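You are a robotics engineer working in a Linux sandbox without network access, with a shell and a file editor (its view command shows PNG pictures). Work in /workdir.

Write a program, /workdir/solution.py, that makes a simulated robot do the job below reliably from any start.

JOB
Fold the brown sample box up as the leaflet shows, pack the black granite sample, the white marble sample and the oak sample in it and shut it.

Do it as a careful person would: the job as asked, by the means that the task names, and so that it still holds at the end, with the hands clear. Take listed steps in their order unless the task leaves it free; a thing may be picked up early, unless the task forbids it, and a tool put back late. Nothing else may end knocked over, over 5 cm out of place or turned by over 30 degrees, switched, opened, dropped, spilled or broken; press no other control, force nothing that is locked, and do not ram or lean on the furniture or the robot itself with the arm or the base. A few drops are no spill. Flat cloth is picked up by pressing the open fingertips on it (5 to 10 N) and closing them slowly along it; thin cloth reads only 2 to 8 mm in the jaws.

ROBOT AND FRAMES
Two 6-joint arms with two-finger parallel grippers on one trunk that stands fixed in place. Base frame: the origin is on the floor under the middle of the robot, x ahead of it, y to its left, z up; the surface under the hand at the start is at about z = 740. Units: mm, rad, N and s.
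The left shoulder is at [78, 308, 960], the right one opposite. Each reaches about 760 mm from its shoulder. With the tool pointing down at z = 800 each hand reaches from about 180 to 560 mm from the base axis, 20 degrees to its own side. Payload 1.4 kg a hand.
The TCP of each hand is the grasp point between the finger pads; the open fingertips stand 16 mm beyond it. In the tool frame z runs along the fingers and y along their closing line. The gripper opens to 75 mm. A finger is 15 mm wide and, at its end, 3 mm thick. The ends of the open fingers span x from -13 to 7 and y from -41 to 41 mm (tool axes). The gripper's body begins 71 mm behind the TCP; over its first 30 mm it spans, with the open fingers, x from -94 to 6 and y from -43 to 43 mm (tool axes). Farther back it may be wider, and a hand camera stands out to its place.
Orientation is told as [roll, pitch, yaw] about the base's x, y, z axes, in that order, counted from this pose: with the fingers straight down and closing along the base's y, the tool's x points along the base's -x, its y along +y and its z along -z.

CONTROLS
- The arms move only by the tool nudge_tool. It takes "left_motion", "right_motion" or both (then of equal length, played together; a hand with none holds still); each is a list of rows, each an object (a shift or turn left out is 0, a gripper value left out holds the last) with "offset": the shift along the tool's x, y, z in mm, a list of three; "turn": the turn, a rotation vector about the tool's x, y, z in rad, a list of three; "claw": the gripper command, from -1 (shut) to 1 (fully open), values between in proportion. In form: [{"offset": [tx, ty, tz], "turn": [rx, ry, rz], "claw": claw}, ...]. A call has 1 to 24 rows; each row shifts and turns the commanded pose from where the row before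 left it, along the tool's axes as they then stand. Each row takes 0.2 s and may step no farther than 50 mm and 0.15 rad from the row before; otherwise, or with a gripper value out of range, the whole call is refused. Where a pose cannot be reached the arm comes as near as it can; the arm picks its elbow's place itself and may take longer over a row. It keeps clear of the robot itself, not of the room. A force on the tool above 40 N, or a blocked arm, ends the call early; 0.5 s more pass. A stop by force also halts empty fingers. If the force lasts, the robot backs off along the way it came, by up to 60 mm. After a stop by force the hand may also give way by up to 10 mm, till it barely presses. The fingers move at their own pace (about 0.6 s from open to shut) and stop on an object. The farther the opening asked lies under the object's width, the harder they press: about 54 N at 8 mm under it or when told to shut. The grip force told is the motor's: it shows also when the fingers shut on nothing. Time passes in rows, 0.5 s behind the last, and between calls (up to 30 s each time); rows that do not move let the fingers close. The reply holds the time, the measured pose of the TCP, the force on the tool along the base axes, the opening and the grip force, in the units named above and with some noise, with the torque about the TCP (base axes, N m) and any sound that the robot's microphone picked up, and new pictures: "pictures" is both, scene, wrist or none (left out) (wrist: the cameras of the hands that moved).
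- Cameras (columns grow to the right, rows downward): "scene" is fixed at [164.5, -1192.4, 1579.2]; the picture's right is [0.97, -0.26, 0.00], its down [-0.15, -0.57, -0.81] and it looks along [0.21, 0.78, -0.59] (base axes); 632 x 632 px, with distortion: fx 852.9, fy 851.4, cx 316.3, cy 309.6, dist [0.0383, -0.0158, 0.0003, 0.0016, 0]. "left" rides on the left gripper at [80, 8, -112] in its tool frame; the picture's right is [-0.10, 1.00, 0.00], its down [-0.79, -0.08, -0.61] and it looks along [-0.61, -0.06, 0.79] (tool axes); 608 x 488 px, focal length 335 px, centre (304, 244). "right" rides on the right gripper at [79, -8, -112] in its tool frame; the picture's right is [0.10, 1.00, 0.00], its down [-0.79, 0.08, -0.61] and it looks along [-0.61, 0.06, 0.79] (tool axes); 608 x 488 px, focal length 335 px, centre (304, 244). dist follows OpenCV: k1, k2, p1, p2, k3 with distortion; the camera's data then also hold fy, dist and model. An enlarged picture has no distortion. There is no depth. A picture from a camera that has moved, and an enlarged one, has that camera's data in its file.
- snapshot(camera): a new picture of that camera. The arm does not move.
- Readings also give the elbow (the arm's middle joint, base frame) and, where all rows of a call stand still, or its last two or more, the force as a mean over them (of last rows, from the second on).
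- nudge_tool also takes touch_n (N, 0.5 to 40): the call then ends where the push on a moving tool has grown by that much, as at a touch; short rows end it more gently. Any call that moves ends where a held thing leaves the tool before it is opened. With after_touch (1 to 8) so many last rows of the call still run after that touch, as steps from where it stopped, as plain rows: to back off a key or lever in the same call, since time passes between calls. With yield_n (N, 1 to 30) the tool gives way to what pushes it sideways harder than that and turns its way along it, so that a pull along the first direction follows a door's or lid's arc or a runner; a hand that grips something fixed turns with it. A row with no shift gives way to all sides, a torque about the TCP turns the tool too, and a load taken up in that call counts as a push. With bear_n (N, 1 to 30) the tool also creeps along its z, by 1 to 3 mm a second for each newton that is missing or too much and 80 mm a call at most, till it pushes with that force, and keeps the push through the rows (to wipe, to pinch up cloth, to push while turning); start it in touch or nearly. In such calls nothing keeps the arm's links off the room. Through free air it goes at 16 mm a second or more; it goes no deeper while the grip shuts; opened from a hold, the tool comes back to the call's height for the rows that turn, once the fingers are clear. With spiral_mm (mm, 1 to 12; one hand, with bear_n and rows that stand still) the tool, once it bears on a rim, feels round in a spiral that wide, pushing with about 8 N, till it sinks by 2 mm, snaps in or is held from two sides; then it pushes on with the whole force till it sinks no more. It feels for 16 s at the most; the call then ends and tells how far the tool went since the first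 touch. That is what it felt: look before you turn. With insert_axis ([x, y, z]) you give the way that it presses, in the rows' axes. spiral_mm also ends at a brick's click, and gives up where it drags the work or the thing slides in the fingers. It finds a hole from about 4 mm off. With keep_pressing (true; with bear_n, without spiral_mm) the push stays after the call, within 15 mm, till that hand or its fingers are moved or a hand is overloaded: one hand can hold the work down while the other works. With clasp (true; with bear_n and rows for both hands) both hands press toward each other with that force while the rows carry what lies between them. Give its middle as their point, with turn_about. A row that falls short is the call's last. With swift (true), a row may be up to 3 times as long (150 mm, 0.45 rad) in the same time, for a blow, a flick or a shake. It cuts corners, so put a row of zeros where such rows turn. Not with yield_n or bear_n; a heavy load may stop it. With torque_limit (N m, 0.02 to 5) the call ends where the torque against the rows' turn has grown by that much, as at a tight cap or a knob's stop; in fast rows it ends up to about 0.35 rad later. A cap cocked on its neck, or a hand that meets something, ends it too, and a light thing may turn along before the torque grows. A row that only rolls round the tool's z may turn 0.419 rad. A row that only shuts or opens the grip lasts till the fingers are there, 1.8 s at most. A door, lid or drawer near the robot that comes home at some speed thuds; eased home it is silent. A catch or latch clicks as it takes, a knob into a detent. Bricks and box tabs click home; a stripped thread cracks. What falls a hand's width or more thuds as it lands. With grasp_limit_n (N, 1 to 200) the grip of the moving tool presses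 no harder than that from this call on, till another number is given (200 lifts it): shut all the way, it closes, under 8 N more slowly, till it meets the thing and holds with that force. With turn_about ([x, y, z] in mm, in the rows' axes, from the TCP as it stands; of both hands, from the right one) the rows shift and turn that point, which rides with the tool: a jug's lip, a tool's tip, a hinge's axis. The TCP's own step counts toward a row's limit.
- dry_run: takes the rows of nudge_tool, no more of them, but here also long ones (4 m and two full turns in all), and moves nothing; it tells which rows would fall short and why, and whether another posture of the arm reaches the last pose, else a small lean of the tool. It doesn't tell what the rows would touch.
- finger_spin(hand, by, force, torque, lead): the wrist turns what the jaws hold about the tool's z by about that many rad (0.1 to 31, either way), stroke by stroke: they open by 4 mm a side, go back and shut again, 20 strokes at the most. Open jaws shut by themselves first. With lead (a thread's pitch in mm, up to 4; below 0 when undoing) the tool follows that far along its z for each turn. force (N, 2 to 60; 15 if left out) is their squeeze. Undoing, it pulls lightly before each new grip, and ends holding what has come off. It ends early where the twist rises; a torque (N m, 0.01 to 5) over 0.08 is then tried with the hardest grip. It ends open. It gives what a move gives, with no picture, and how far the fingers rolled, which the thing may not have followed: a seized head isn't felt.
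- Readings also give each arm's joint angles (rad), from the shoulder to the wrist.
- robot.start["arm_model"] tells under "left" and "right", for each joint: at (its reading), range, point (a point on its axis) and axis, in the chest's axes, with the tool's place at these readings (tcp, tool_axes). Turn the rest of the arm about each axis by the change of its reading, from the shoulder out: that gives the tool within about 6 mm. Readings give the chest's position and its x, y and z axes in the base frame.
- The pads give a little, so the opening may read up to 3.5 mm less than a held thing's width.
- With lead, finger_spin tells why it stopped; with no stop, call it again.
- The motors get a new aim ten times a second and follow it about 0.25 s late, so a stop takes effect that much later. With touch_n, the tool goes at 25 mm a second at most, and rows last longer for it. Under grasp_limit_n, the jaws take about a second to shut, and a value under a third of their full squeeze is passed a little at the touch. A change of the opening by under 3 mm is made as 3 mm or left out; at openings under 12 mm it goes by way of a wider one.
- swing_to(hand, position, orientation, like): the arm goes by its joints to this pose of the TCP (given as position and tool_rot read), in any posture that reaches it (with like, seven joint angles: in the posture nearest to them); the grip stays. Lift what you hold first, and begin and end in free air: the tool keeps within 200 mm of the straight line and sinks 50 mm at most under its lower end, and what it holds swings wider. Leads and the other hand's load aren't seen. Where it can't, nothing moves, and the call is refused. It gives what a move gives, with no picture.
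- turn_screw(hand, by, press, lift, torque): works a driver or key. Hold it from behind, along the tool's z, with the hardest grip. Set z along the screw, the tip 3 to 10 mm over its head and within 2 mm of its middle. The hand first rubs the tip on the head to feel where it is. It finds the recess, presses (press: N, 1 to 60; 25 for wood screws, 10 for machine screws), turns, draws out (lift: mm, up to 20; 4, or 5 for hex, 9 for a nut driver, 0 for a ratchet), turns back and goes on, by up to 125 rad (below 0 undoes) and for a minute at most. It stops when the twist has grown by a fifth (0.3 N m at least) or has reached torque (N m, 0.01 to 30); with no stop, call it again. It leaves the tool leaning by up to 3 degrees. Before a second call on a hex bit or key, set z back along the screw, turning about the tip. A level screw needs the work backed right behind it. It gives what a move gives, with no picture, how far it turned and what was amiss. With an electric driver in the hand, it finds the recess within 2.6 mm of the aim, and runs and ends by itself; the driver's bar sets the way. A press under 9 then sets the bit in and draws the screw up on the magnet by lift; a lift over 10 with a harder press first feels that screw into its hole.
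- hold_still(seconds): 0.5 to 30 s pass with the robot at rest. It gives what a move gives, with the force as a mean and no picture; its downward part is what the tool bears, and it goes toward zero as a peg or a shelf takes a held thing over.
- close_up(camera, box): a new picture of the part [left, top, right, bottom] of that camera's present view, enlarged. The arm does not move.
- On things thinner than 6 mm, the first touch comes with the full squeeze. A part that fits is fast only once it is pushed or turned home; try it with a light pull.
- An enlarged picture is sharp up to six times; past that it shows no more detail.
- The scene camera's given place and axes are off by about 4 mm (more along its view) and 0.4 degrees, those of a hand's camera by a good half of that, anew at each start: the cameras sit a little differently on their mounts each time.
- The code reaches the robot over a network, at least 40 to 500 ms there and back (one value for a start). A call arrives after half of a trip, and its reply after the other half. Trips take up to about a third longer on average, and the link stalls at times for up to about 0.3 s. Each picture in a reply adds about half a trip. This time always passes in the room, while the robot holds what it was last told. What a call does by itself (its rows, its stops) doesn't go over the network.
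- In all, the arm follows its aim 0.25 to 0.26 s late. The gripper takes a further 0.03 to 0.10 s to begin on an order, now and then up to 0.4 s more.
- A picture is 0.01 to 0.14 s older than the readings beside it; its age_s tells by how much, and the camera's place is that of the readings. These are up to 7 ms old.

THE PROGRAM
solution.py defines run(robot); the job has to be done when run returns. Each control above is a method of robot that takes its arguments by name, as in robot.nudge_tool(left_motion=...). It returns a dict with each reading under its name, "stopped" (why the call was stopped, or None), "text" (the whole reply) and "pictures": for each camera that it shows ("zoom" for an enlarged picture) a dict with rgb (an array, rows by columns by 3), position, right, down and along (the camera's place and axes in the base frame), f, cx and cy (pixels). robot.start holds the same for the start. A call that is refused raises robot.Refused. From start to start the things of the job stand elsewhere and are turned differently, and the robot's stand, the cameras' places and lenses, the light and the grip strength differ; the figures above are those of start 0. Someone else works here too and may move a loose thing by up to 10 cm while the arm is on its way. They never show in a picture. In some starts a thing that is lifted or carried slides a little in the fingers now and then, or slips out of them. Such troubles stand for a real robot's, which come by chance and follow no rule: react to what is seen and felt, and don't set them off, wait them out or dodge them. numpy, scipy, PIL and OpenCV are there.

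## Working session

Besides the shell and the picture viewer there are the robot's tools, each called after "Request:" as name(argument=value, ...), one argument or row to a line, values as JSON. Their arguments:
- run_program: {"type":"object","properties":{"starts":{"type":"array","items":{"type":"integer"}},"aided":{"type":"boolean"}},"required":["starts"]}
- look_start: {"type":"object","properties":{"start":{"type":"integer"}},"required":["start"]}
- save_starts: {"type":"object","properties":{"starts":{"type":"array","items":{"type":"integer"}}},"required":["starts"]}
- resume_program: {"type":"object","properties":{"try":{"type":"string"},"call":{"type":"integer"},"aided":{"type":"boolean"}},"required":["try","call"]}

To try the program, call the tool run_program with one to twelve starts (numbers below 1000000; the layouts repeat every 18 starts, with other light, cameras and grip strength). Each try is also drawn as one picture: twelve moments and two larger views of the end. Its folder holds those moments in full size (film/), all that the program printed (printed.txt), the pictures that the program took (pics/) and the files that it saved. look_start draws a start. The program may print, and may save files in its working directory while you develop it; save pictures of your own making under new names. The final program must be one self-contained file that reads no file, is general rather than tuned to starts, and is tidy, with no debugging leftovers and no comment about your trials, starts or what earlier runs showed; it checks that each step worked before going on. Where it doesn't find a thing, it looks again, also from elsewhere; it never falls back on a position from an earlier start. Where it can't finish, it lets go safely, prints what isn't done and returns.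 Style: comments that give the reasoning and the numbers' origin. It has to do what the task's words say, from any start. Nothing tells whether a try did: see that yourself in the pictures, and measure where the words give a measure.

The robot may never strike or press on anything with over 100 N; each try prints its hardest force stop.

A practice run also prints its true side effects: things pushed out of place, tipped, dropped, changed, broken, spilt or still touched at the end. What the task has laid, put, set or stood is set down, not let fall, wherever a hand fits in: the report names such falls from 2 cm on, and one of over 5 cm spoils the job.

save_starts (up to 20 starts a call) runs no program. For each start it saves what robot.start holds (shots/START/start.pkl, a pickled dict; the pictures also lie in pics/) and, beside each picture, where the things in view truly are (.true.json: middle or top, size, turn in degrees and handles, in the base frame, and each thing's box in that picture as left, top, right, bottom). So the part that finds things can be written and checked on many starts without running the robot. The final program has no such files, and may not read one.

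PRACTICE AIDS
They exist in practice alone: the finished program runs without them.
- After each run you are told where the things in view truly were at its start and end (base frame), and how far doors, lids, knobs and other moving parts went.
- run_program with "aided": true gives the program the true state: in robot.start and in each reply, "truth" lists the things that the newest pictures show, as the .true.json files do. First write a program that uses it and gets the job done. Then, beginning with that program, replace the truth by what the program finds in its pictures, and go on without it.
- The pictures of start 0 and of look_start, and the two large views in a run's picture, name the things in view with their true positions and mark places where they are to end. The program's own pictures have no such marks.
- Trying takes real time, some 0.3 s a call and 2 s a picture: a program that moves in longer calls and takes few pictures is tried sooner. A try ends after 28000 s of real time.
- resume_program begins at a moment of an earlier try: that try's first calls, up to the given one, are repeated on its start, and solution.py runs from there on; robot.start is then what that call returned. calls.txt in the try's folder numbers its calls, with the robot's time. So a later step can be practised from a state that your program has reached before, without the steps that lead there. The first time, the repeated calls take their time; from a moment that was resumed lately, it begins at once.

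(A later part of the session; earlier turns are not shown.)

```bash
cd /workdir; cat src/d_box.py src/g_room.py src/h_track.py src/k_stance.py
```

```text
# ---------------------------------------------------------------- the box
# Box frame: origin on the table under the middle of the base, y toward the front wall, x away from the robot.
CARD = 3.0
SHAPES = {  # name: parent, middle of the crease, way out from it, outline; all as they lie in the flat blank
    "base": (None, (0, 0), (0, 1), [(-91.5, -81.5), (91.5, -81.5), (91.5, 81.5), (-91.5, 81.5)]),
    "front": ("base", (0, 81.5), (0, 1), [(-92.5, 81.5), (92.5, 81.5), (92.5, 128.5), (-92.5, 128.5)]),
    "top": ("front", (0, 128.5), (0, 1), [(-88.2, 128.5), (88.2, 128.5), (88.2, 135.5), (-88.2, 135.5)]),
    "inner": ("top", (0, 135.5), (0, 1), [(-88.2, 135.5), (88.2, 135.5), (85.4, 181.3), (-85.4, 181.3)]),
    "back": ("base", (0, -81.5), (0, -1), [(-91, -128.5), (91, -128.5), (91, -81.5), (-91, -81.5)]),
    "lid": ("back", (0, -128.5), (0, -1), [(-86.8, -281.8), (86.8, -281.8), (86.8, -128.5), (-86.8, -128.5)]),
    "flap": ("lid", (0, -281.8), (0, -1), [(-70, -319.6), (70, -319.6), (81.5, -281.8), (-81.5, -281.8)]),
    "far side": ("base", (91.5, 0), (1, 0), [(91.5, -78.5), (138, -78.5), (138, 78.5), (91.5, 78.5)]),
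    "far front ear": ("far side", (115, 78), (0, 1), [(94.6, 78), (136, 78), (136, 119), (126, 138.8), (94.6, 138.8)]),
    "far back ear": ("far side", (115, -78), (0, -1), [(94.6, -131.5), (126, -131.5), (136, -112.5), (136, -78), (94.6, -78)]),
    "far wing": ("lid", (86.5, -205), (1, 0), [(86.5, -275), (125, -259.8), (125, -177.3), (119.3, -165.6), (110.3, -150.5),
                                               (102, -140.5), (93.3, -135.2), (86.5, -135)]),
}
for _name, (_parent, _at, _out, _outline) in list(SHAPES.items()):
    if "far" in _name:
        SHAPES[_name.replace("far", "near")] = (_parent.replace("far", "near"), (-_at[0], _at[1]), (-_out[0], _out[1]),
                                                [(-x, y) for x, y in _outline[::-1]])


class Panel:
    """A panel's own axes: u out from its crease, v along the crease, w the way it folds (the face inside the box)."""

    def __init__(self, name):
        self.parent, at, out, outline = SHAPES[name]
        self.at = A([*at, CARD / 2])
        self.axes = np.c_[A([*out, 0.0]), A([-out[1], out[0], 0.0]), EZ]
        self.outline = (A(outline) - at) @ self.axes[:2, :2]
        self.lo, self.hi = self.outline.min(0), self.outline.max(0)
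        self.length = self.hi[0]


PANELS = {name: Panel(name) for name in SHAPES}
NAMES = list(PANELS)
SIDES, WINGS = ("far side", "near side"), ("far wing", "near wing")
EARS = ("far back ear", "near back ear", "far front ear", "near front ear")
LATCHED = {"front": 89.4, "top": 88, "inner": 91.5, "far side": 89, "near side": 89, "far front ear": 90, "near front ear": 90}


class Box:
    """Where the box stands (x, y, turn in degrees) and how far each crease is folded."""

    def __init__(self, pose, angles=None):
        self.pose = A(pose, float)
        self.angles = {name: 0.0 for name in PANELS} | (angles or {})
        self.o, self.R = A([pose[0], pose[1], TABLE]), Rz(pose[2])
        self.frames = {}
        for name, panel in PANELS.items():
            if panel.parent:
                o, R = self.frames[panel.parent]
                parent = PANELS[panel.parent]
                o, R = o + R @ ((panel.at - parent.at) @ parent.axes), R @ parent.axes.T
            else:
                o, R = self.o + panel.at, self.R
            self.frames[name] = o, R @ panel.axes @ Ry(-self.angles[name])
        self.origins, self.axes = (A(part) for part in zip(*self.frames.values()))

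    def folded(self, angles):
        return Box(self.pose, self.angles | angles)

    def at(self, x, y, z=0.0):
        return self.o + self.R @ [x, y, z]

    def on(self, name, u, v=0.0, w=0.0):
        o, R = self.frames[name]
        return o + R @ [u, v, w]

    def blocks(self, without=()):
        """The panels that stand up from the table."""
        out = []
        for name, panel in PANELS.items():
            if name not in without and self.on(name, panel.length)[2] > TABLE + 8:
                out.append(block(self.on(name, *(panel.lo + panel.hi) / 2), [*(panel.hi - panel.lo) / 2, CARD / 2], self.frames[name][1]))
        return out


# ---------------------------------------------------------------- the table and what stands on it
CELL, CORNER, CELLS = 10.0, A([-200.0, -900.0]), (110, 160)
GRID = np.stack([*np.meshgrid(*(CORNER[i] + CELL * np.arange(CELLS[i]) for i in (0, 1)), indexing="ij"), np.full(CELLS, TABLE)], -1)


def depth_map(inside):
    """How far each cell of the table's plane lies inside a region (below 0: outside)."""
    a, b = (cv2.distanceTransform(m.astype(np.uint8), cv2.DIST_L2, 5) for m in (inside, ~inside))
    return CELL * (a - b - 0.5 * np.sign(a - b))


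def look_up(field, P):
    return map_coordinates(field, np.moveaxis((P[..., :2] - CORNER) / CELL, -1, 0), order=1, mode="nearest")


def rectangle(half_x, half_y, step):
    """Points round a rectangle about the origin, and their outward normals."""
    P, N = [], []
    for axis, (along, across) in enumerate(((half_x, half_y), (half_y, half_x))):
        for side in (1, -1):
            normal = side * np.eye(3)[1 - axis]
            for t in np.linspace(-0.8, 0.8, round(2 * along / step)):
                P.append(t * along * np.eye(3)[axis] + across * normal)
                N.append(normal)
    return A(P), A(N)


def colour_field(view, kind):
    """+1 where a picture has the colour of a kind of thing, -1 where it hasn't, 0 where it can't tell."""
    light = view.light / np.percentile(view.light[view.open > 0], 70)
    if kind == "oak":
        return np.clip((view.warmth - 0.73) / 0.08, -1, light > 0.5) * view.open
    grey, dark = (np.abs(view.warmth) < 0.25) & ~view.table, light < 0.6
    return np.where(grey, 2.0 * dark - 1 if kind == "black" else ~dark, -1) * view.open


def find_leaflet(views):
    """Blocks for the leaflet: a white board, 420 mm wide, that leans back from its foot to a height of 265 mm."""
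    P, N = rectangle(80, 210, 10)
    lean = Ry(-64)
    P, N = (P[N[:, 0] < 1] + 80 * EX) @ lean.T + TABLE * EZ, N[N[:, 0] < 1] @ lean.T
    pose, score = search([(view, colour_field(view, "white"), P, N) for view in views],
                         pose_grid(range(300, 900, 30), range(-600, 601, 30), range(-60, 61, 10)), 28, 200)
    foot, R = A([*pose[:2], TABLE]), Rz(pose[2])
    return [block(foot + R @ lean @ [150, 0, -50], [150, 210, 50], R @ lean)] if score > len(P) else []


SAMPLES = ("black", "white", "oak")
SAMPLE_HALF, SAMPLE_THICK, BOARD = (30, 25), 20, 12


def find_sample(views, kind, places, foot=TABLE + BOARD):
    """Pose of a sample near one of the places (x, y; 14 mm apart), or None."""
    P, N = rectangle(*SAMPLE_HALF, 6)
    low, top = P + foot * EZ, P + (foot + SAMPLE_THICK) * EZ
    fields = [(view, colour_field(view, kind)) for view in views]
    pose = search([(*pair, np.vstack([low, top]), np.vstack([N, N])) for pair in fields],
                  np.vstack([np.c_[places, np.full(len(places), turn)] for turn in range(0, 180, 30)]), 11, 45)[0]
    rings = placed(pose[None], A([top - 6 * N, (low + top) / 2 + 16 * N]))[0]
    in_sight = sum(view.at(view.open, rings).mean(1) for view in views)
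    inside, outside = sum(view.at(field, rings).mean(1) for view, field in fields) / (in_sight + 1e-6)
    return pose if in_sight[0] > 0.6 and inside > 0.4 and outside < -0.3 else None


def around(centre, radius):
    places = pose_grid(*[np.arange(-radius, radius + 1, 14)] * 2)
    return centre[:2] + places[np.linalg.norm(places, axis=1) <= radius]


def map_table(rig, views, box):
    """Where the table is firm (within its edges) and where it is clear of other things."""
    seen, bare = (sum(view.at(field(view), GRID).astype(int) for view in views) for field in (lambda v: v.open, lambda v: v.table))
    bare = (bare > 0.3 * seen).astype(np.uint8)
    blank = np.zeros_like(bare)
    for name, panel in PANELS.items():
        corners = A([box.on(name, *corner)[1::-1] for corner in panel.outline])
        cv2.fillPoly(blank, [np.round((corners - CORNER[::-1]) / CELL).astype(np.int32)], 1)
    cell = np.ones((3, 3), np.uint8)
    labels = cv2.connectedComponents(cv2.morphologyEx(cv2.morphologyEx(cv2.morphologyEx(bare, cv2.MORPH_OPEN, cell[1:, 1:]) * bare | blank, cv2.MORPH_CLOSE, cell), cv2.MORPH_OPEN, cell))[1]
    bare = labels == np.bincount(labels[blank > 0]).argmax()
    firm = np.zeros_like(blank)
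    cv2.fillConvexPoly(firm, cv2.convexHull(np.argwhere(bare & (cv2.dilate(blank, cell) == 0))[:, ::-1].astype(np.int32)), 1)
    rig.firm = depth_map(firm > 0)
    rig.clear = depth_map(cv2.morphologyEx(firm * ~bare * (GRID[..., 0] > 180), cv2.MORPH_OPEN, np.ones((5, 5), np.uint8)) == 0)


# ---------------------------------------------------------------- keeping track of the box
SLACK = np.r_[1.5, 1.5, 1.5, np.radians([0.4, 0.4, 0.4])]
OWN_SLACK = np.r_[0.3, 0.3, 1.5, np.radians([0.3, 0.3, 0.1])]


def spread_of(loose, pose=(10, 10, 3)):
    return np.r_[pose, [(loose[name][1] - loose[name][0]) / 4 if name in loose else 1.0 for name in NAMES]]


def agreement(views, box, panels):
    """How well the pictures show these panels' edges, and how much brown the whole box covers (25 pixels count as an edge point)."""
    score = 0
    for view in views:
        shape = np.zeros_like(view.open)
        for origin, axes, panel in zip(box.origins, box.axes, PANELS.values()):
            cv2.fillConvexPoly(shape, view.project(origin + panel.outline @ axes[:, :2].T).astype(np.int32), 1)
        score += Edges(view, box, panels).support().sum() + cv2.mean(view.card, shape)[0] * cv2.countNonZero(shape) / 25
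    return score


def outline_share(view, box):
    """The share of the box's outline against the table that a picture shows where it should be."""
    e = Edges(view, box)
    hits = e.support()[e.seen & ~e.backed] > 0
    return (hits.sum() + 4) / (len(hits) + 5)


def fit_from(views, box, loose, reach, capture):
    """The box as the pictures show it, if it has slid by up to reach and its loose creases {name: (from, to)} have moved."""
    for view in views:
        view.p, view.R = view.home
    wide = [name for name in loose if np.ptp(loose[name]) > 45]
    known = ~MOVES_WITH[:, [NAMES.index(name) for name in wide]].any(1)
    step = max(6, reach / 8)
    shifts, turns = np.arange(-reach, reach + 1, step), np.linspace(-1, 1, 2 * int(reach / step) + 1) * reach / 3
    pose = search(outline_parts(views, box, known), box.pose + pose_grid(shifts, shifts, turns), step, 150)[0]
    box = refine(views, Box(pose, box.angles), spread_of({}), [SLACK] * len(views), np.geomspace(capture, 3, 4).round(), known)[0]
    chained = [(PANELS[name].parent, name) for name in wide if PANELS[name].parent in wide]
    for names in chained + [(name,) for name in loose] * min(2, len(loose)):
        angles = pose_grid(*(np.arange(loose[name][0], loose[name][1] + 1, 3 if len(names) == 1 else 7) for name in names))
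        box = max((box.folded(dict(zip(names, each))) for each in angles), key=lambda b: agreement(views, b, MOVES_WITH[:, NAMES.index(names[0])]))
    return refine(views, box, spread_of(loose), [SLACK] * len(views), (4, 3, 2.5, 2.5))[0]


def fit_box(views, expected, loose):
    """The best of several fits that search ever more widely, and the share of its outline that each picture shows."""
    fits = []
    for reach, capture, good in ((24, 6, 0.93), (48, 12, 0.85), (120, 9, 0.5), (240, 12, 0)):
        box = fit_from(views, expected, loose, reach, capture)
        fits.append((box, [outline_share(view, box) for view in views], [(view.p, view.R) for view in views]))
        if min(fits[-1][1]) > good:
            break
    box, shares, cameras = max(fits, key=lambda fit: sum(fit[1]))
    for view, camera in zip(views, cameras):
        view.p, view.R = camera
    return box, shares


def information(camera, box):
    """What a picture tells of the box's pose and creases, given that the camera's own place is a little uncertain."""
    e = Edges(camera, box)
    J, K = (part / (2.5 * e.noise()[:, None]) for part in e.slopes())
    return J.T @ J - J.T @ K @ np.linalg.solve(K.T @ K + np.diag(SLACK ** -2), K.T @ J)


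def doubt(H, loose):
    """How many times over the box is less well known than is needed: 1.5 mm, 0.6 degrees, and 1.5 degrees at a crease."""
    sigma = np.sqrt(np.diag(np.linalg.inv(H + np.diag(spread_of(loose) ** -2))))
    return np.log(np.maximum(1, sigma / np.r_[1.5, 1.5, 0.6, [1.5] * len(NAMES)])).sum()


def best_view(rig, box, views, loose):
    """A picture (in a list) from where it adds most to the others, for the least travel."""
    H = sum(information(view, box) for view in views)
    target = np.mean([box.o] + [box.on(name, PANELS[name].length / 2) for name in loose], axis=0)
    still = [name for name, moves in zip(NAMES, MOVES_WITH[:, [NAMES.index(name) for name in loose]].any(1)) if not moves]
    blocks = box.blocks() + [part for t in np.linspace(0, 1, 5)
                             for part in box.folded({name: np.interp(t, (0, 1), loose[name]) for name in loose}).blocks(still)]
    options = []
    for h, arm in rig.arms.items():
        q = viewpoints(rig, h, target, (230, 400), blocks, 55)
        way = (np.abs(q - arm.aim) * PACE).max(1) + 500 * (rig.gap(h, q, 75, fixed=False) < 20)
        for k in np.argsort(way * rig.rng.uniform(0.3, 1, len(q)))[:25]:
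            camera = Camera(rig, h, q[k])
            alike = any(np.linalg.norm(camera.p - view.p) < 100 for view in views)
            options.append((doubt(H + information(camera, box), loose) + way[k] / 1500 + alike, h, q[k]))
    for cost, h, q in sorted(options, key=lambda option: option[0])[:6]:
        for view in look_from(rig, h, [q], blocks):
            return [view]
    return []


def look(rig, expected, loose, hands=()):
    """Find out how the box stands after a move that should have left it as expected."""
    box, views = expected, [View(rig, h) for h in hands]
    for attempt in range(4):
        views += best_view(rig, box, views, loose)
        if len(views) > 1:
            box, shares = fit_box(views, expected, loose)
            if min(shares) > 0.85 and doubt(sum(information(view, box) for view in views), loose) < 0.3 + 0.6 * len(loose):
                break
            if attempt and np.mean(shares) < 0.85:
                loose = {name: (max(0, angle - 22), angle + 22) for name, angle in expected.angles.items()
                         if name != "base" and not (rig.clicked and name in LATCHED)} | loose
    rig.box, rig.loose = Box(box.pose, expected.angles | {name: max(0, box.angles[name]) for name in loose}), {}
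    return rig.box


def glance(rig, h, loose):
    """A last look from the hand that hovers over its work: it finds the box as that hand's own fingers will meet it."""
    view = View(rig, h)
    box = refine([view], rig.box, spread_of({}, (2, 2, 0.5)), [OWN_SLACK], (12, 8, 5, 3, 2.5))[0]
    if outline_share(view, box) < 0.7 and not rig.rechecked:
        before = rig.box.pose
        rig.rechecked = np.linalg.norm((look(rig, rig.box, {}, [h]).pose - before) * [1, 1, 3]) < 6
        raise Moved
    rig.rechecked, rig.loose = False, loose
    rig.box = Box(box.pose, rig.box.angles)
    return rig.box


# ---------------------------------------------------------------- choosing how to stand
# Points along the four edges of the shut fingers from the tips up (measured in close-ups).
SHUT_FINGERS = A([(x, side * np.interp(d, [0, 26, 65], [3, 6.3, 20]), -d)
                  for d in np.arange(0, 50, 0.5) for x in (6.5, -6.2 - 0.87 * d) for side in (1, -1)])


def lowest(R):
    """How far the middle of the fingertips stands over their lowest corner."""
    return 6.4 * np.abs(R[..., 2, 0]) + 3 * np.abs(R[..., 2, 1])


def against(box, name, u, v, R):
    """Where the shut fingertips are when they lie behind (u, v) of a panel and touch its outer face or its edge."""
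    panel = PANELS[name]
    P = SHUT_FINGERS @ np.swapaxes(R, -1, -2) @ box.frames[name][1] + [u, v, 0]
    behind = (P[..., 0] <= panel.length) & (P[..., 1] >= panel.lo[1]) & (P[..., 1] <= panel.hi[1])
    return box.on(name, u, v, -CARD / 2) - (P[..., 2] * behind).max(-1)[..., None] * box.frames[name][1][:, 2]


def strain(rig, h, q, room, width, blocks=(), near=(), press=0):
    """Cost of arm postures: joints near their limits, a nearly straight elbow, and little room to the body, the table and the panels."""
    floor = block([0, 0, TABLE - 50], [2000, 2000, 50])
    gap = np.minimum(rig.gap(h, q, width, (), blocks), rig.gap(h, q, width, (), [floor, *near], fingers=False))
    if press:
        gap = np.minimum(gap, rig.gap(h, rig.arms[h].pressing(q, press), width, ()) + 5)
    return (400 * np.maximum(0, 0.2 - room) + 2000 * np.maximum(0, 0.03 - room) + 70 * np.maximum(0, 1 - q[..., 2])
            + 2 * np.maximum(0, 15 - gap) + 20 * np.maximum(0, 3 - gap))


AWKWARD = 100


def whim(rig, n):
    """A little chance in the costs of n options, which grows with each setback: what has failed is then tried another way."""
    return 5 * min(rig.setbacks, 4) * rig.rng.uniform(0, 1, n)


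def stance(rig, path, tools, own, spots, blocks, near, width=0.0, hold_width=60.0):
    """Choose the hand that works, which of the ways (path and tools, with their own costs) it takes, and where and how the other holds.

    blocks are kept clear of the working fingers too, near only of the rest of that hand.
    """
    spot, turn, tilt = pose_grid(range(len(spots)), range(0, 360, 15), (-30, -15, 0, 15, 30)).T
    Rh = rots(EZ, turn) @ rots(EY, tilt) @ DOWN
    ph = spots[spot.astype(int)] + lowest(Rh)[:, None] * EZ
    own, best = own + whim(rig, len(own)), (math.inf,)
    for h in HANDS:
        arm, mate = rig.arms[h], rig.arms[other(h)]
        q, room = arm.ik(path, tools)
        ways = np.argsort(own + 400 * np.maximum(0, 0.2 - room.min(1)))[:80]
        q, cost = q[ways], own[ways] + strain(rig, h, q[ways], room[ways], width, blocks, near).max(1)
        qh, room = mate.ik(ph, Rh)
        holds = np.flatnonzero(room >= min(0.1, room.max()))
        hold = 0.3 * np.abs(tilt[holds]) + strain(rig, mate.name, qh[holds], room[holds], hold_width, [*blocks, *near], press=16)
        qh = A([qh[holds], mate.pressing(qh[holds], 16)])
        for i in np.argsort(cost)[:40]:
            fair, crowded = np.flatnonzero(cost[i] + hold < best[0]), np.zeros(len(holds))
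            for posture in q[i]:
                if len(fair):
                    gap = rig.gap(mate.name, qh[:, fair], hold_width, [(posture, width)], fixed=False).min(0)
                    crowded[fair] = np.maximum(crowded[fair], 0.5 * np.maximum(0, 40 - gap) + 20 * np.maximum(0, 10 - gap))
                    fair = fair[cost[i] + hold[fair] + crowded[fair] < best[0]]
            if len(fair):
                k = fair[np.argmin((hold + crowded)[fair])]
                best = cost[i] + hold[k] + crowded[k], h, ways[i], (ph[holds[k]], Rh[holds[k]])
    return best


def patch(box, name, us, vs):
    """Places on a flat panel for the holding hand."""
    return A([box.on(name, u, v, CARD / 2) for u in us for v in vs])


def leaning(e, lean, tilt, flip):
    """Jaws closing along e; the tool's top leans toward e by lean, and about e by tilt."""
    return rv(cross(EZ, e) * math.radians(lean)) @ rv(e * math.radians(tilt)) @ np.c_[cross(e * flip, -EZ), e * flip, -EZ]


def choose(rig, options, poses, cost, width, blocks=(), near=(), hands=HANDS, press=0, lift=0):
    """The hand and the option whose poses strain the arm least."""
    table = [poses(*option) for option in options]
    p, R = A([[p for p, R in row] for row in table]), A([[R for p, R in row] for row in table])
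    if lift:
        p, R = np.concatenate([p, p[:, [0, -1]] + lift * EZ], 1), np.concatenate([R, R[:, [0, -1]]], 1)
    own, best = A([cost(*option) for option in options]) + whim(rig, len(options)), None
    for h in hands:
        q, room = rig.arms[h].ik(p, R)
        total = own + strain(rig, h, q, room, width, blocks, near, press).max(1)
        if best is None or total.min() < best[0]:
            best = total.min(), h, options[total.argmin()], q[total.argmin()]
    return best
```

```bash
cd /workdir; cat src/m_moves.py
```

```text
# ---------------------------------------------------------------- small moves
def withdraw(rig, h, height=75):
    """Straight up, till the fingertips are over the walls; at the end of the arm's reach the tool tips outward."""
    arm = rig.arms[h]
    p, R = arm.true(arm.aim)
    if p[2] < TABLE + height - 5:
        rig.play({h: rig.line(h, [(p + 4 * EZ, R)], step=4) + rig.line(h, [above(arm, p, R, TABLE + height - p[2])], step=15)}, rest=0)


def above(arm, p, R, lift):
    Rs = rots(unit(cross(p - arm.base, EZ)), np.arange(0, 40, 2.0)) @ R
    room = arm.ik(p + lift * EZ, Rs)[1]
    return p + lift * EZ, Rs[np.argmax(room >= min(0.04, room.max()))]


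def reach(rig, goals, blocks):
    """Bring the hands, one after the other, to goals {hand: (tip, R, claw)}."""
    for h, (p, R, claw) in goals.items():
        arm = rig.arms[h]
        q = arm.ik(*above(arm, p, R, 0))[0]
        move_to(rig, h, q, claw, blocks, stay=h != next(iter(goals)))
        if np.linalg.norm(rig.error(h)) > 6:
            rig.anchor(h)
            rig.play({h: [(q, claw, None)]})


def touch(rig, h, p, R):
    """Set the fingertips down on what lies at p. A push given before they are down would swing the soft wrist aside."""
    arm = rig.arms[h]
    rig.play({h: rig.line(h, [(p + 10 * EZ, R), (p + 7 * EZ, R)], step=15)})
    arm.learn()
    rig.play({h: [(arm.ik(p + k * EZ, R)[0], arm.claw, None) for k in (5, 2.5, 0, -2, -4)]})
    return arm.true()


def hold_down(rig, h, p, R, force=16):
    arm = rig.arms[h]
    p, R = touch(rig, h, p, R)
    rig.play({h: [(arm.ik(p - 1.2 * f * EZ, R)[0], arm.claw, -f * force * EZ) for f in (0.3, 0.7, 1)]}, rest=0)


def clear_of(rig, h, q, blocks):
    if rig.gap(h, q, 75, fixed=False).min() < 25:
        park(rig, other(h), blocks)


def drag(rig, box, goal):
    """Slide the flat blank along with the fingertips on it."""
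    way = np.r_[goal[:2] - box.pose[:2], 0]

    def pose(t, x, turn, tilt):
        R = Rz(turn) @ Ry(tilt) @ DOWN
        return box.at(x, -40, CARD + lowest(R)) + t * way, R
    options = pose_grid((-30, 0, 30), range(0, 360, 30), (-20, 0, 20))
    cost, h, option, q = choose(rig, options, lambda *o: [pose(0, *o), pose(1, *o)], lambda x, turn, tilt: 0.2 * abs(x) + 0.5 * abs(tilt), 60, box.blocks())
    yield cost
    arm = rig.arms[h]
    p, R = pose(0, *option)
    clear_of(rig, h, q, box.blocks())
    reach(rig, {h: (p + 70 * EZ, R, claw_of(60))}, box.blocks())
    glance(rig, h, {})
    hold_down(rig, h, p, R, 7)
    p, R = arm.true(arm.aim)
    rig.play({h: rig.line(h, [(p + way - 2 * EZ, R)], step=10, push=7 * (0.3 * unit(way) - EZ))})
    rig.play({h: [(arm.ik(*arm.true())[0], arm.claw, -7 * EZ)]})
    withdraw(rig, h)
    look(rig, Box(box.pose + way, box.angles), {}, [h])


def wall_grip(box, wall, lean, v, tilt, flip):
    """Jaws round a wall, 20 mm over its crease."""
    return box.on(wall, 20, v, 3.5 * (wall == "front")), leaning(unit(box.frames[wall][1][:, 2] * [1, 1, 0]), lean, tilt * flip, flip)


GRIPS = [(v, tilt, flip) for v in (-30, 30) for tilt in (-20, 0) for flip in (1, -1)]


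def carry(rig, box, goal, walls=(*SIDES, "front")):
    """Take the box by a wall that stands and slide it to the goal. A side wall is set upright on the way."""
    walls = [name for name in walls if box.angles[name] > (35 if name in rig.done else 65) and (name in SIDES or rig.clicked)]

    def pose(t, angle, wall, follow, *grip):
        b = Box(box.pose + t * (goal - box.pose), box.angles | {wall: angle or box.angles[wall]})
        return wall_grip(b, wall, follow * (b.angles[wall] - 90), *grip)
    options = [(wall, follow, *grip) for wall in walls for follow in (0, 0.5, 1) for grip in GRIPS]
    if options:
        cost, h, option, q = choose(rig, options, lambda *o: [pose(0, None, *o), pose(0.5, 90, *o), pose(1, 90, *o)],
                                    lambda wall, follow, v, tilt, flip: 0.3 * abs(tilt) + 0.3 * (1 - follow) * (90 - box.angles[wall])
                                    + 8 * ("upright " + wall in rig.done), 45, near=box.blocks(), lift=55)
    if not options or cost > AWKWARD and (goal != box.pose)[:2].any():
        yield from drag(rig, box, goal)
        return
    yield cost
    arm, wall = rig.arms[h], option[0]
    p, R = pose(0, None, *option)
    clear_of(rig, h, q, box.blocks())
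    reach(rig, {h: (p - 55 * R[:, 2], R, claw_of(40 if box.angles[wall] > 65 else 60))}, box.blocks())
    box = glance(rig, h, {} if rig.clicked else {wall: (30, 90)})
    rig.play({h: rig.line(h, [pose(0, None, *option)], step=15)}, rest=0)
    rig.play({h: [(arm.aim, -1, None)]}, rest=8, grasp_limit_n=10)
    upright = 90 if rig.clicked else 93
    option = (wall, 1, *option[2:])
    n = math.ceil(np.linalg.norm((goal - box.pose) * [1, 1, 4]) / 16)
    rig.play({h: rig.line(h, [pose(0, upright, *option)], step=15)
              + [(arm.ik(*pose(t, upright, *option))[0], -1, None) for t in np.linspace(0, 1, n + 1)[1:]]}, rest=max(1, 12 - n))
    rig.play({h: [(arm.aim, claw_of(40), None)]}, grasp_limit_n=200)
    withdraw(rig, h)
    if look(rig, Box(goal, box.angles | dict.fromkeys(rig.loose, 81)), rig.loose, [h]).angles[wall] > 75 - 3 * rig.setbacks:
        rig.done.add("upright " + wall)


def set_upright(rig, box, side):
    return carry(rig, box, box.pose, [side])


# ---------------------------------------------------------------- folding
def stroke(rig, box, name, top, dwell, enough):
    panel = PANELS[name]
    L = panel.length + (name == "top") * PANELS["inner"].length
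    rest = max(0, box.angles[name] + (name == "top") * box.angles["inner"])
    flat = rest < 9 or name == "top"
    edge = L * cosd(rest) + 1.5 * sind(rest)
    inside = min(68 - edge, (16, 16, 22, 22)[rig.setbacks % 4] if flat else 35)
    wide = min(inside + edge + (7 if flat else 14), 75)
    lean0 = 2.7 if flat else 2

    def crease():
        o, Rp = box.folded(dict.fromkeys(lineage(name), 0)).frames[name]
        return o, Rp[:, 0], Rp[:, 1]

    def pose(v, lean, tilt, flip):
        R = leaning(e, lean, tilt, flip)
        return o + v * along - inside * e + flip * R[:, 1] * wide / 2 + (1.5 + 6.4 * abs(R[2, 0])) * EZ, R
    o, e, along = crease()
    cost, h, (v, tilt, flip, end), q = choose(
        rig, pose_grid((-15, 0, 15), range(-25, 26, 5), (1, -1), (-44, -39, -34)),
        lambda v, tilt, flip, end: [pose(v, lean, tilt, flip) for lean in (lean0, end)],
        lambda v, tilt, flip, end: 0.1 * abs(v) + 0.9 * abs(tilt) + 2 * (44 + end), wide, box.blocks([name, *lineage(name)]), press=20)
    yield cost
    arm = rig.arms[h]

    def row(lean, width, claw, press, share=1.0, pull=0.0, deep=0.0):
        R = rv(cross(EZ, e) * math.radians(lean)) @ R0
        half = flip * R[:, 1] * width / 2
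        return arm.ik(heel + half - deep * EZ, R)[0], claw_of(claw), np.r_[-press * EZ - pull * e, cross(half, share * press * EZ)]
    p, R = pose(v, lean0, tilt, flip)
    clear_of(rig, h, q, box.blocks())
    reach(rig, {h: (p + 72 * EZ, R, claw_of(wide))}, box.blocks())
    box = glance(rig, h, {name: (0, 36 if name == "top" else min(111, 3 * rest + 60))})
    o, e, along = crease()
    p, R0 = touch(rig, h, *pose(v, lean0, tilt, flip))
    heel = p - flip * R0[:, 1] * arm.width / 2
    if flat:
        rig.play({h: [row(0, arm.width, 0 if t == 1 else wide, 20 * t, 0.5, deep=1.2 * t) for t in (0.3, 0.7, 1)]}, rest=8,
                 grasp_limit_n=(12, 9, 12, 9, 15)[rig.setbacks % 5])
    else:
        rig.play({h: [row(0, w, 0, 15 * t, deep=1.2 * t) for w, t in zip(np.linspace(wide, inside + edge, 4), (0.3, 0.7, 1, 1))]}, rest=6, grasp_limit_n=7)
    p, R0 = arm.true()
    heel, w = p - flip * R0[:, 1] * arm.width / 2, arm.width
    d, turn = max(0, w - edge) if rest < 50 else (o - heel) @ e, end - lean0
    slope = math.degrees(math.atan2(L * sind(rest), w))

    def width_at(lean):
        return (d * cosd(slope - lean) + math.sqrt(max(0, L * L - (d * sind(slope - lean)) ** 2))) * cosd(slope) + w - d - edge
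    last = max(5, d * cosd(end) + L * cosd(top + end) + 2 if top + end <= 90 else (d * sind(top) + 3) / sind(top + end))
    if rest >= 50:
        rig.play({h: [row(lean, x, last, 17, 1, 1) for lean, x in zip(np.linspace(0, turn, 9), np.linspace(w, last, 9))]})
    elif w > edge - 6:
        rig.play({h: [row(lean, width_at(lean), last, 20 if flat else 17, 1, 0 if flat else 3.5) for lean in np.linspace(0, turn, 10)]},
                 rest=3)
    else:
        turn = 0
    if turn and last + 7 < arm.width < L - 8 and not flat:
        rig.play({h: [row(turn, x, last, f) for x, f in zip(np.linspace(arm.width, last, 5), (3, 7, 11, 15, 15))]}, grasp_limit_n=15)
    doubled = turn and arm.width < L - 8 and not flat
    if doubled:
        rig.call("hold_still", seconds=dwell)
    rig.play({h: [row(turn, x, x, 10) for x in np.linspace(arm.width, wide, 4)[1:]] + [row(lean, wide, wide, 4) for lean in np.linspace(turn, 0, 4)[1:]]},
             rest=0, grasp_limit_n=200)
    withdraw(rig, h)
    box = look(rig, box.folded({name: min(85, 2 * rest + 15)}), rig.loose, [h])
    if box.angles[name] > enough - (6 + 2 * rig.setbacks if doubled and rest > 36 else 0.7 * rig.setbacks):
        rig.done.add(name)


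def fold_ear(rig, box, name):
    panel, top = PANELS[name], 158
    side, start = panel.parent, box.angles[name]
    v = -6 * np.sign(box.frames[name][1][2, 1])

    def sweep(first, last, n):
        return [box.folded({name: a}) for a in np.linspace(first, last, n)]

    def out(b):
        return panel.length - np.interp(b.angles[name], [0, 60], [7, 17])
    few = sweep(start, top, 5)
    way, tilt = rig.rng.uniform(0, 2 * math.pi, 500), rig.rng.uniform(0, 30, 500)
    tools = rots(np.c_[np.cos(way), np.sin(way), 0 * way], tilt) @ rots(EZ, rig.rng.uniform(0, 360, 500)) @ DOWN
    # The slanted edge of the fingers overhangs by 41 degrees, so it must not be what pushes.
    slanted = np.maximum(0, -(tools[:, :, 0] @ A([b.frames[name][1][:, 2] for b in few]).T).min(1) - 0.25)
    spots = A([box.at(x, y, CARD) for x in (-45, 0, 45) for y in (-240, -190, -140, 70, 110, 150)])
    spots = spots[np.linalg.norm(spots - few[2].on(name, panel.length), axis=1) > 100]

    def behind(R):
        return against(box, name, out(box), v, R) - 12 * unit(box.frames[name][1][:, 2] * [1, 1, 0])
    cost, h, k, (ph, Rh) = stance(rig, np.stack([behind(tools) + 50 * EZ, behind(tools)] + [against(b, name, out(b), v, tools) for b in few[1:]], 1),
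                                  tools[:, None], 0.7 * tilt + 150 * slanted,
                                  spots,
                                  box.blocks([name, side]), box.blocks() + few[-1].blocks())
    yield cost
    arm, R = rig.arms[h], tools[k]
    reach(rig, {other(h): (ph + 70 * EZ, Rh, claw_of(60)), h: (behind(R) + 50 * EZ, R, -1)}, box.blocks())
    box = glance(rig, h, {side: (45, 90), name: (0, 120)})
    hold_down(rig, other(h), ph, Rh, 10)
    rig.done.discard("upright " + side)
    rig.play({h: rig.line(h, [(behind(R), R)], step=15) + [(arm.ik(against(b, name, out(b), v, R), R)[0], -1, 0.6 * b.frames[name][1][:, 2])
                                                          for b in sweep(start, top, math.ceil((top - start) / 11) + 1)]}, rest=12)
    rig.play({h: [(arm.ik(against(b, name, out(b), v, R), R)[0], -1, None) for b in sweep(top, 65, 5)]}, rest=0)
    withdraw(rig, h)
    withdraw(rig, other(h))
    if look(rig, box.folded({name: 85, side: 76}), rig.loose, HANDS).angles[name] > (75 if "front" in name else 68) - rig.setbacks:
        rig.done.add(name)


# Folds of the front wall, its top and the inner wall; the jaws' opening; the tool's outward lean; its push along y and z.
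ROLL = A([(0, 4, 0, 0, 38, -1, 0), (2, 22, 4, 0, 38, -.5, 1), (12, 33, 8, 0, 38, -.7, 1), (30, 33, 8, 40, 38, -1, .7), (50, 33, 8, 56, 38, -1, 0),
          (70, 33, 8, 56, 38, -1, -.3), (88, 34, 8, 56, 38, -1, -.6), (89, 52, 12, 56, 32, -.7, -1.5), (88, 60, 30, 52, 20, 0, -2.5),
          (88, 55, 62, 44, 10, .3, -2.5), (88, 55, 85, 36, 4, .5, -2.5), (88, 55, 97, 29, 0, .5, -2)], float)
PINCH = -60, 26, 0
PALM = A([-88, 0, -87.0])


def roll_path(box):
    """Rows of y and z of the leading fingertip, 12 mm from the inner wall's edge, followed by the last columns of ROLL."""
    least = [0, 17 + 1.1 * box.angles["top"], 8 + 1.1 * box.angles["inner"]]
    path = [(188, 5, 0, 38, 0, 0)]
    for row in ROLL:
        folds = np.maximum(row[:3], np.minimum(least, 62) * (10 < row[0] and row[2] < 40))
        path.append((*Box([0, 0, 0], dict(zip(("front", "top", "inner"), folds))).on("inner", 34)[1:] + [0, 1 - TABLE], *row[3:]))
    if box.angles["top"] + box.angles["inner"] > 75:
        outer = [(142, 6), (128, 6), (119, 14), (113, 23), (106, 30), (97, 35), (88, 37), (87, 37), (89, 39)]
        path[:9] = [(y - width * cosd(38), z + width * sind(38), width, 38, -1.5 * (y < 140), 0) for (y, z), width in zip(outer, [75] * 8 + [58])]
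    return A(path)


def roll_front(rig, box):
    path = roll_path(box)

    def pose(y, z, width, lean, x, tilt, twist, flip):
        R = leaning(box.R[:, 1], lean, tilt * flip, flip) @ Rz(twist * lean / 38)
        return box.at(x * flip, y, z) + flip * R[:, 1] * width / 2, R
    options = pose_grid((-50, 0, 50), (-20, -10, 0, 10, 20), (-20, 0, 20), (1, -1))
    table = [[pose(*k[:4], *o) for k in path[[0, 5, 7, 9, 11]]] + [pose(56, 20, 28, 0, *PINCH, o[3])] for o in options]
    ps, Rs = A([[p for p, R in row] for row in table]), A([[R for p, R in row] for row in table])
    cost, h, k, (ph, Rh) = stance(rig, ps, Rs, np.abs(options) @ [0.03, 0.4, 0.3, 0], patch(box, "base", (-66, -50), (-30, 0, 30)),
                                  [], box.blocks(["front", "top", "inner"]), 55)
    yield cost - 20
    option, flip = options[k], options[k, 3]
    arm = rig.arms[h]
    first, R = pose(*path[0, :4], *option)
    reach(rig, {other(h): (ph + 70 * EZ, Rh, claw_of(60)), h: (first + 65 * EZ, R, claw_of(path[0, 2]))}, box.blocks())
    box = glance(rig, h, {"front": (0, 90), "top": (0, 90), "inner": (0, 110)} | dict.fromkeys(SIDES, (45, 90)))
    X, Y = box.R[:, 0], box.R[:, 1]
    hold_down(rig, other(h), ph, Rh)
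    first, R = pose(*path[0, :4], *option)
    rig.play({h: rig.line(h, [(first + 25 * EZ + 8 * Y, R), (first + 2 * EZ + 4 * Y, R)], step=15)})
    arm.learn()

    def height():
        return arm.tip()[2] - TABLE

    def check_wall():
        view = View(rig, h)
        if view.at(view.card, A([box.at(x, 115) for x in range(-70, 71, 10)])).sum() > 2:
            raise Failed("the front wall isn't up")
    path = np.vstack([np.linspace(a, b, 4)[1:] for a, b in zip(path[:-1], path[1:])])
    rig.play({h: [(arm.ik(*pose(*k[:4], *option))[0], claw_of(k[2]), box.R @ [0, *k[4:]]) for k in path]}, rest=0)
    check_wall()
    for f in (7, 11, 15, 19, 22):
        z = height()
        if z < 27:
            break
        y = np.interp(z, [25, 35, 45], [56, 48, 41])
        rig.play({h: [(arm.ik(*pose(y, z + dz, 92 - y, 0, *option))[0], claw_of(92 - y), t * f * (-EZ + max(3, 48 - z) / 60 * Y))
                      for dz, t in [(8, 0)] * (5 if z > 35 else 0) + [(0, 0.3), (-3, 0.7), (-6, 1)]]}, rest=3)
    if height() > 32:
        rig.done -= {"upright " + side for side in SIDES}
        raise Failed("the inner wall rests on an ear")
    check_wall()
    R = pose(0, 0, 0, 0, *PINCH, flip)[1]

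    def seat(option):
        """Slide the fingers along the wall to where they pinch, and lower the palm on it. Gives the fingertips' height."""
        for pull, width in ((0, 36), (2, 42), (4, 48)):
            if height() < 19:
                rig.go(h, *pose(88 - width, 24, width, 0, *option), step=30, claw=claw_of(width), push=pull * EZ, rest=2, grasp_limit_n=200)
        slide = flip * max(-2, (PINCH[0] - option[0]) / 30)
        rig.play({h: [(arm.ik(*pose(56, 21, 28, 0, *o))[0], claw_of(30), slide * X) for o in np.linspace(option, (*PINCH, flip), 7)]})
        for _ in range(3):
            if abs(rig.error(h) @ X) > 10:
                slide -= np.clip(0.15 * rig.error(h) @ X, -2, 2)
                rig.play({h: [(arm.aim, claw_of(30), slide * X + EZ)]}, rest=2)
        rig.play({h: [(arm.ik(*pose(56, z, 28, 0, *PINCH, flip))[0], claw_of(30), None) for z in (16, 11)]})
        return np.clip(height(), 13, 19)

    def press(f, y, width, rest, up=3, **kw):
        F = -f * (EZ + 0.1 * Y)
        push = np.r_[F, cross(R @ PALM, F)] if f else None
        p = pose(y, low, 0, 0, *PINCH, flip)[0]
        rig.play({h: [(arm.ik(p + (F / 12 if f else up * EZ) * k, R)[0], claw_of(width), push) for k in (0.9, 1)]}, rest=rest, **kw)
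    for attempt in range(12):
        if attempt % 4 == 0:
            low = seat((*PINCH, flip) if attempt else option)
            press(14, 70, 28, 1)
            press(24, 70, 28, 1)
            press(24, 70, 37, 10)
        press(0, 78 if attempt % 4 else 70, arm.width, 1)
        press(0, 78, 0, 5, grasp_limit_n=25)
        for _ in range(6):
            if arm.width > 12:
                press(0, 78, arm.width + 4, 2, 7, grasp_limit_n=200)
                press(0, 78, 0, 8, 7)
        if arm.width < 6:
            raise Failed("the double wall isn't in the jaws")
        press(14, 78, 0, 1, grasp_limit_n=25)
        press(24, 78, 0, 1)
        if not rig.clicked:
            press(24, 78, 9.4, 6, grasp_limit_n=200)
        if not rig.clicked:
            press(24, 78, 22, 6)
        if rig.clicked:
            break
    rig.play({h: [(arm.aim, claw_of(34), arm.push)] * 3 + [(arm.aim, claw_of(34), None)]}, grasp_limit_n=200)
    withdraw(rig, h, 120)
    withdraw(rig, other(h))
    if rig.clicked:
        look(rig, box.folded(LATCHED), {}, HANDS)
    else:
        look(rig, box, rig.loose, HANDS)


def behind_lid(b, lean, tilt, flip, back=22):
    """Shut fingers on the lid's outer face, or hooked under its edge while it overhangs more than they lean."""
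    Y = b.R[:, 1]
    R = leaning(-Y, np.interp(b.angles["back"] + b.angles["lid"], [50, 110], [38, lean]), tilt, flip)
    corner = b.on("lid", PANELS["lid"].length, 0, -CARD / 2)
    hooked = corner + min(22, (corner[2] - TABLE - 6) / -R[2, 2]) * R[:, 2] + 6 * unit(-Y + (Y @ R[:, 2]) * R[:, 2])
    flat = b.on("lid", PANELS["lid"].length - back, 0, -CARD / 2 - 2)
    return (flat if back > 22 or (hooked - flat) @ b.frames["lid"][1][:, 2] > 0 else hooked), R


def raise_lid(rig, box):
    Y = box.R[:, 1]
    turns = ((0, 62), (0, 95), (25, 70), (55, 50))

    def grip(back, flap, tilt, flip):
        return box.folded({"back": back, "lid": 0, "flap": flap}).on("flap", 14), leaning(Y, back + flap - 90, tilt, flip)

    def lift(back, tilt, flip):
        return behind_lid(box.folded({"back": back, "lid": np.interp(back, [10, 90], [0, 20])}), 20, -tilt, -flip)
    options = [(tilt, flip) for tilt in (-20, -10, 0, 10, 20) for flip in (1, -1)]
    table = [[grip(*turn, *o) for turn in turns] + [lift(11, *o), lift(90, *o)] for o in options]
    ps, Rs = A([[p for p, R in row] for row in table]), A([[R for p, R in row] for row in table])
    cost, h, k, (ph, Rh) = stance(rig, ps, Rs, 0.5 * np.abs(options)[:, 0], patch(box, "base", (0, 20, 40), (-30, 0, 30)), [], box.blocks(["flap"]), 40)
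    yield cost
    option = options[k]
    arm = rig.arms[h]
    p, R = grip(*turns[0], *option)
    reach(rig, {other(h): (ph + 70 * EZ, Rh, claw_of(60)), h: (p - 22 * Y + 60 * EZ, R, claw_of(50))}, box.blocks())
    box = glance(rig, h, {"back": (0, 60), "lid": (0, 27), "flap": (24, 75)})
    hold_down(rig, other(h), ph, Rh, 10)
    p, R = grip(*turns[0], *option)
    rig.play({h: rig.line(h, [(p - 22 * Y + 4 * EZ, R)], step=15)}, rest=0)
    rig.play({h: rig.line(h, [(p, R)], step=3, claw=-1)}, rest=4, grasp_limit_n=10)
    rig.play({h: rig.line(h, [grip(*turns[1], *option)], step=15)}, rest=8)
    rig.play({h: rig.line(h, [grip(*turn, *option) for turn in turns[2:]], step=15)}, rest=8)
    rig.play({h: rig.line(h, [grip(20, 50, *option)], step=25)}, rest=0)
    rig.play({h: [(arm.aim, claw_of(45), None)]}, grasp_limit_n=200)
    p, R = arm.true(arm.aim)
    p1, R1 = lift(11, *option)
    rig.play({h: rig.line(h, [(p - 40 * R[:, 2], R)], step=20)}, rest=0)
    rig.go(h, p1 - 70 * Y + 40 * EZ, R1, step=25, claw=-1, rest=0)
    rig.play({h: rig.line(h, [(p1 - 40 * Y, R1), (p1, R1)], step=12)
              + [(arm.ik(*lift(back, *option))[0], -1, None) for back in np.linspace(16, 90, 13)]}, rest=15)
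    rig.play({h: [(arm.ik(*lift(back, *option))[0], -1, None) for back in (84, 71, 58, 46, 33)]}, rest=0)
    p, R = arm.true(arm.aim)
    rig.go(h, p - 45 * Y + 10 * EZ, R, step=25, rest=0)
    withdraw(rig, other(h))
    box = look(rig, box.folded({"back": 36, "lid": 10, "flap": 45}), rig.loose, [other(h)])
    if box.angles["back"] > 20:
        rig.done.add("back wall")


# How far the lid is still open (degrees) and how far its flap is folded, while the left hand tucks it in.
TUCK = A([(19, 45), (21, 70), (23, 100), (17, 105)], float)


def shut_lid(rig, box):
    Y, lid = box.R[:, 1], np.clip(box.angles["lid"], 15, 50)
    turns = [*np.linspace((box.angles["back"] - 8, box.angles["lid"]), (92, lid), 8), *np.linspace((92, lid), (90, 90 - TUCK[0, 0]), 12)[1:]]

    def on_lid(back, lid, *option):
        return behind_lid(box.folded({"back": back, "lid": lid}), 30, *option, np.interp(back + lid, [100, 125], [22, 58]))

    def on_flap(rise, flap, tilt, flip):
        R = leaning(Y, 18, tilt, flip)
        edge = box.folded({"back": 90, "lid": 90 - rise, "flap": flap}).on("flap", PANELS["flap"].length, 0, -CARD / 2)
        return edge + 14 * R[:, 2] + 42 * flip * R[:, 1], R
    options = [(tilt, flip) for tilt in (-20, -10, 0, 10, 20) for flip in (1, -1)]
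    cost, h, option, q = choose(rig, options, lambda *o: [on_lid(*turn, *o) for turn in [*turns[::6], (90, 90)]],
                                lambda tilt, flip: 0.3 * abs(tilt), 0, hands=["right"])
    more, g, tuck, q = choose(rig, options, lambda *o: [on_flap(*k, *o) for k in TUCK], lambda tilt, flip: 0.5 * abs(tilt), 75, hands=["left"])
    yield cost + more
    arm, mate = rig.arms[h], rig.arms[g]
    (p, R), (pf, Rf) = on_lid(*turns[0], *option), on_flap(*TUCK[0], *tuck)
    reach(rig, {g: (pf + 25 * Y + 15 * EZ, Rf, 1), h: (p - 40 * Y + 20 * EZ, R, -1)}, box.blocks())
    box = glance(rig, g, {"back": (30, 93), "lid": (0, 105), "flap": (24, 105)})
    rig.play({h: rig.line(h, [(p, R)], step=15) + [(arm.ik(*on_lid(*turn, *option))[0], -1, None) for turn in turns]})
    if rig.error(h)[2] > 12:
        raise Failed("the lid doesn't come down")
    arm.learn()
    rig.go(g, on_flap(*TUCK[0], *tuck)[0] + 10 * Y, Rf)
    mate.learn()

    def together(first, last, n, push):
        way = np.linspace(first, last, n + 1)[1:]
        rig.play({g: [(mate.ik(*on_flap(*k, *tuck))[0], 1, -push * Y) for k in way],
                  h: [(arm.ik(*on_lid(90, 90 - k[0], *option))[0], -1, 1.5 * Y - EZ) for k in way]})
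    push = 2.0
    together(TUCK[0], TUCK[1], 5, push)
    together(TUCK[1], TUCK[2], 6, push)
    for attempt in range(4):
        lack = rig.error(g) @ Y
        if lack < 2:
            break
        push += min(0.15 * lack, 1.5)
        together(TUCK[2], TUCK[2], 2, push)
    together(TUCK[2], TUCK[3], 5, push)
    for press in (3, 6, 9, 12):
        rig.play({h: [(arm.ik(*on_lid(90, 76 + press / 3, *option))[0], -1, 2 * Y - press * EZ)]}, rest=2)
        if arm.tip()[2] < on_lid(90, 80, *option)[0][2]:
            break
    p, R = mate.true()
    rig.play({g: rig.line(g, [(p - 40 * R[:, 2] + 4 * Y, R)], step=6) + [(mate.ik(p - 45 * R[:, 2] + 30 * Y, R)[0], 1, None)],
              h: [(arm.ik(*on_lid(90, lid, *option))[0], -1, 2 * Y - 2 * EZ) for lid in np.linspace(82, 91, 8)]})
    for press in (3, 4, 5.5, 7, 9):
        if rig.error(h)[2] > 0:
            rig.play({h: [(arm.aim, -1, 2 * Y - press * EZ)]}, rest=2)
    rig.call("hold_still", seconds=12)
    p, R = arm.true(arm.aim)
    rig.play({h: rig.line(h, [(p + 30 * EZ, R)], step=5) + [(arm.ik(*on_lid(90, lid, *option))[0], -1, None) for lid in range(65, -1, -13)]})
    rig.go(h, *on_lid(50, 20, *option), step=25)
    box = look(rig, box.folded({"back": 88, "lid": 90, "flap": 90}), rig.loose, [g])
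    if box.angles["back"] > 77 and box.angles["back"] + box.angles["lid"] > 172:
        rig.done.add("lid")
```

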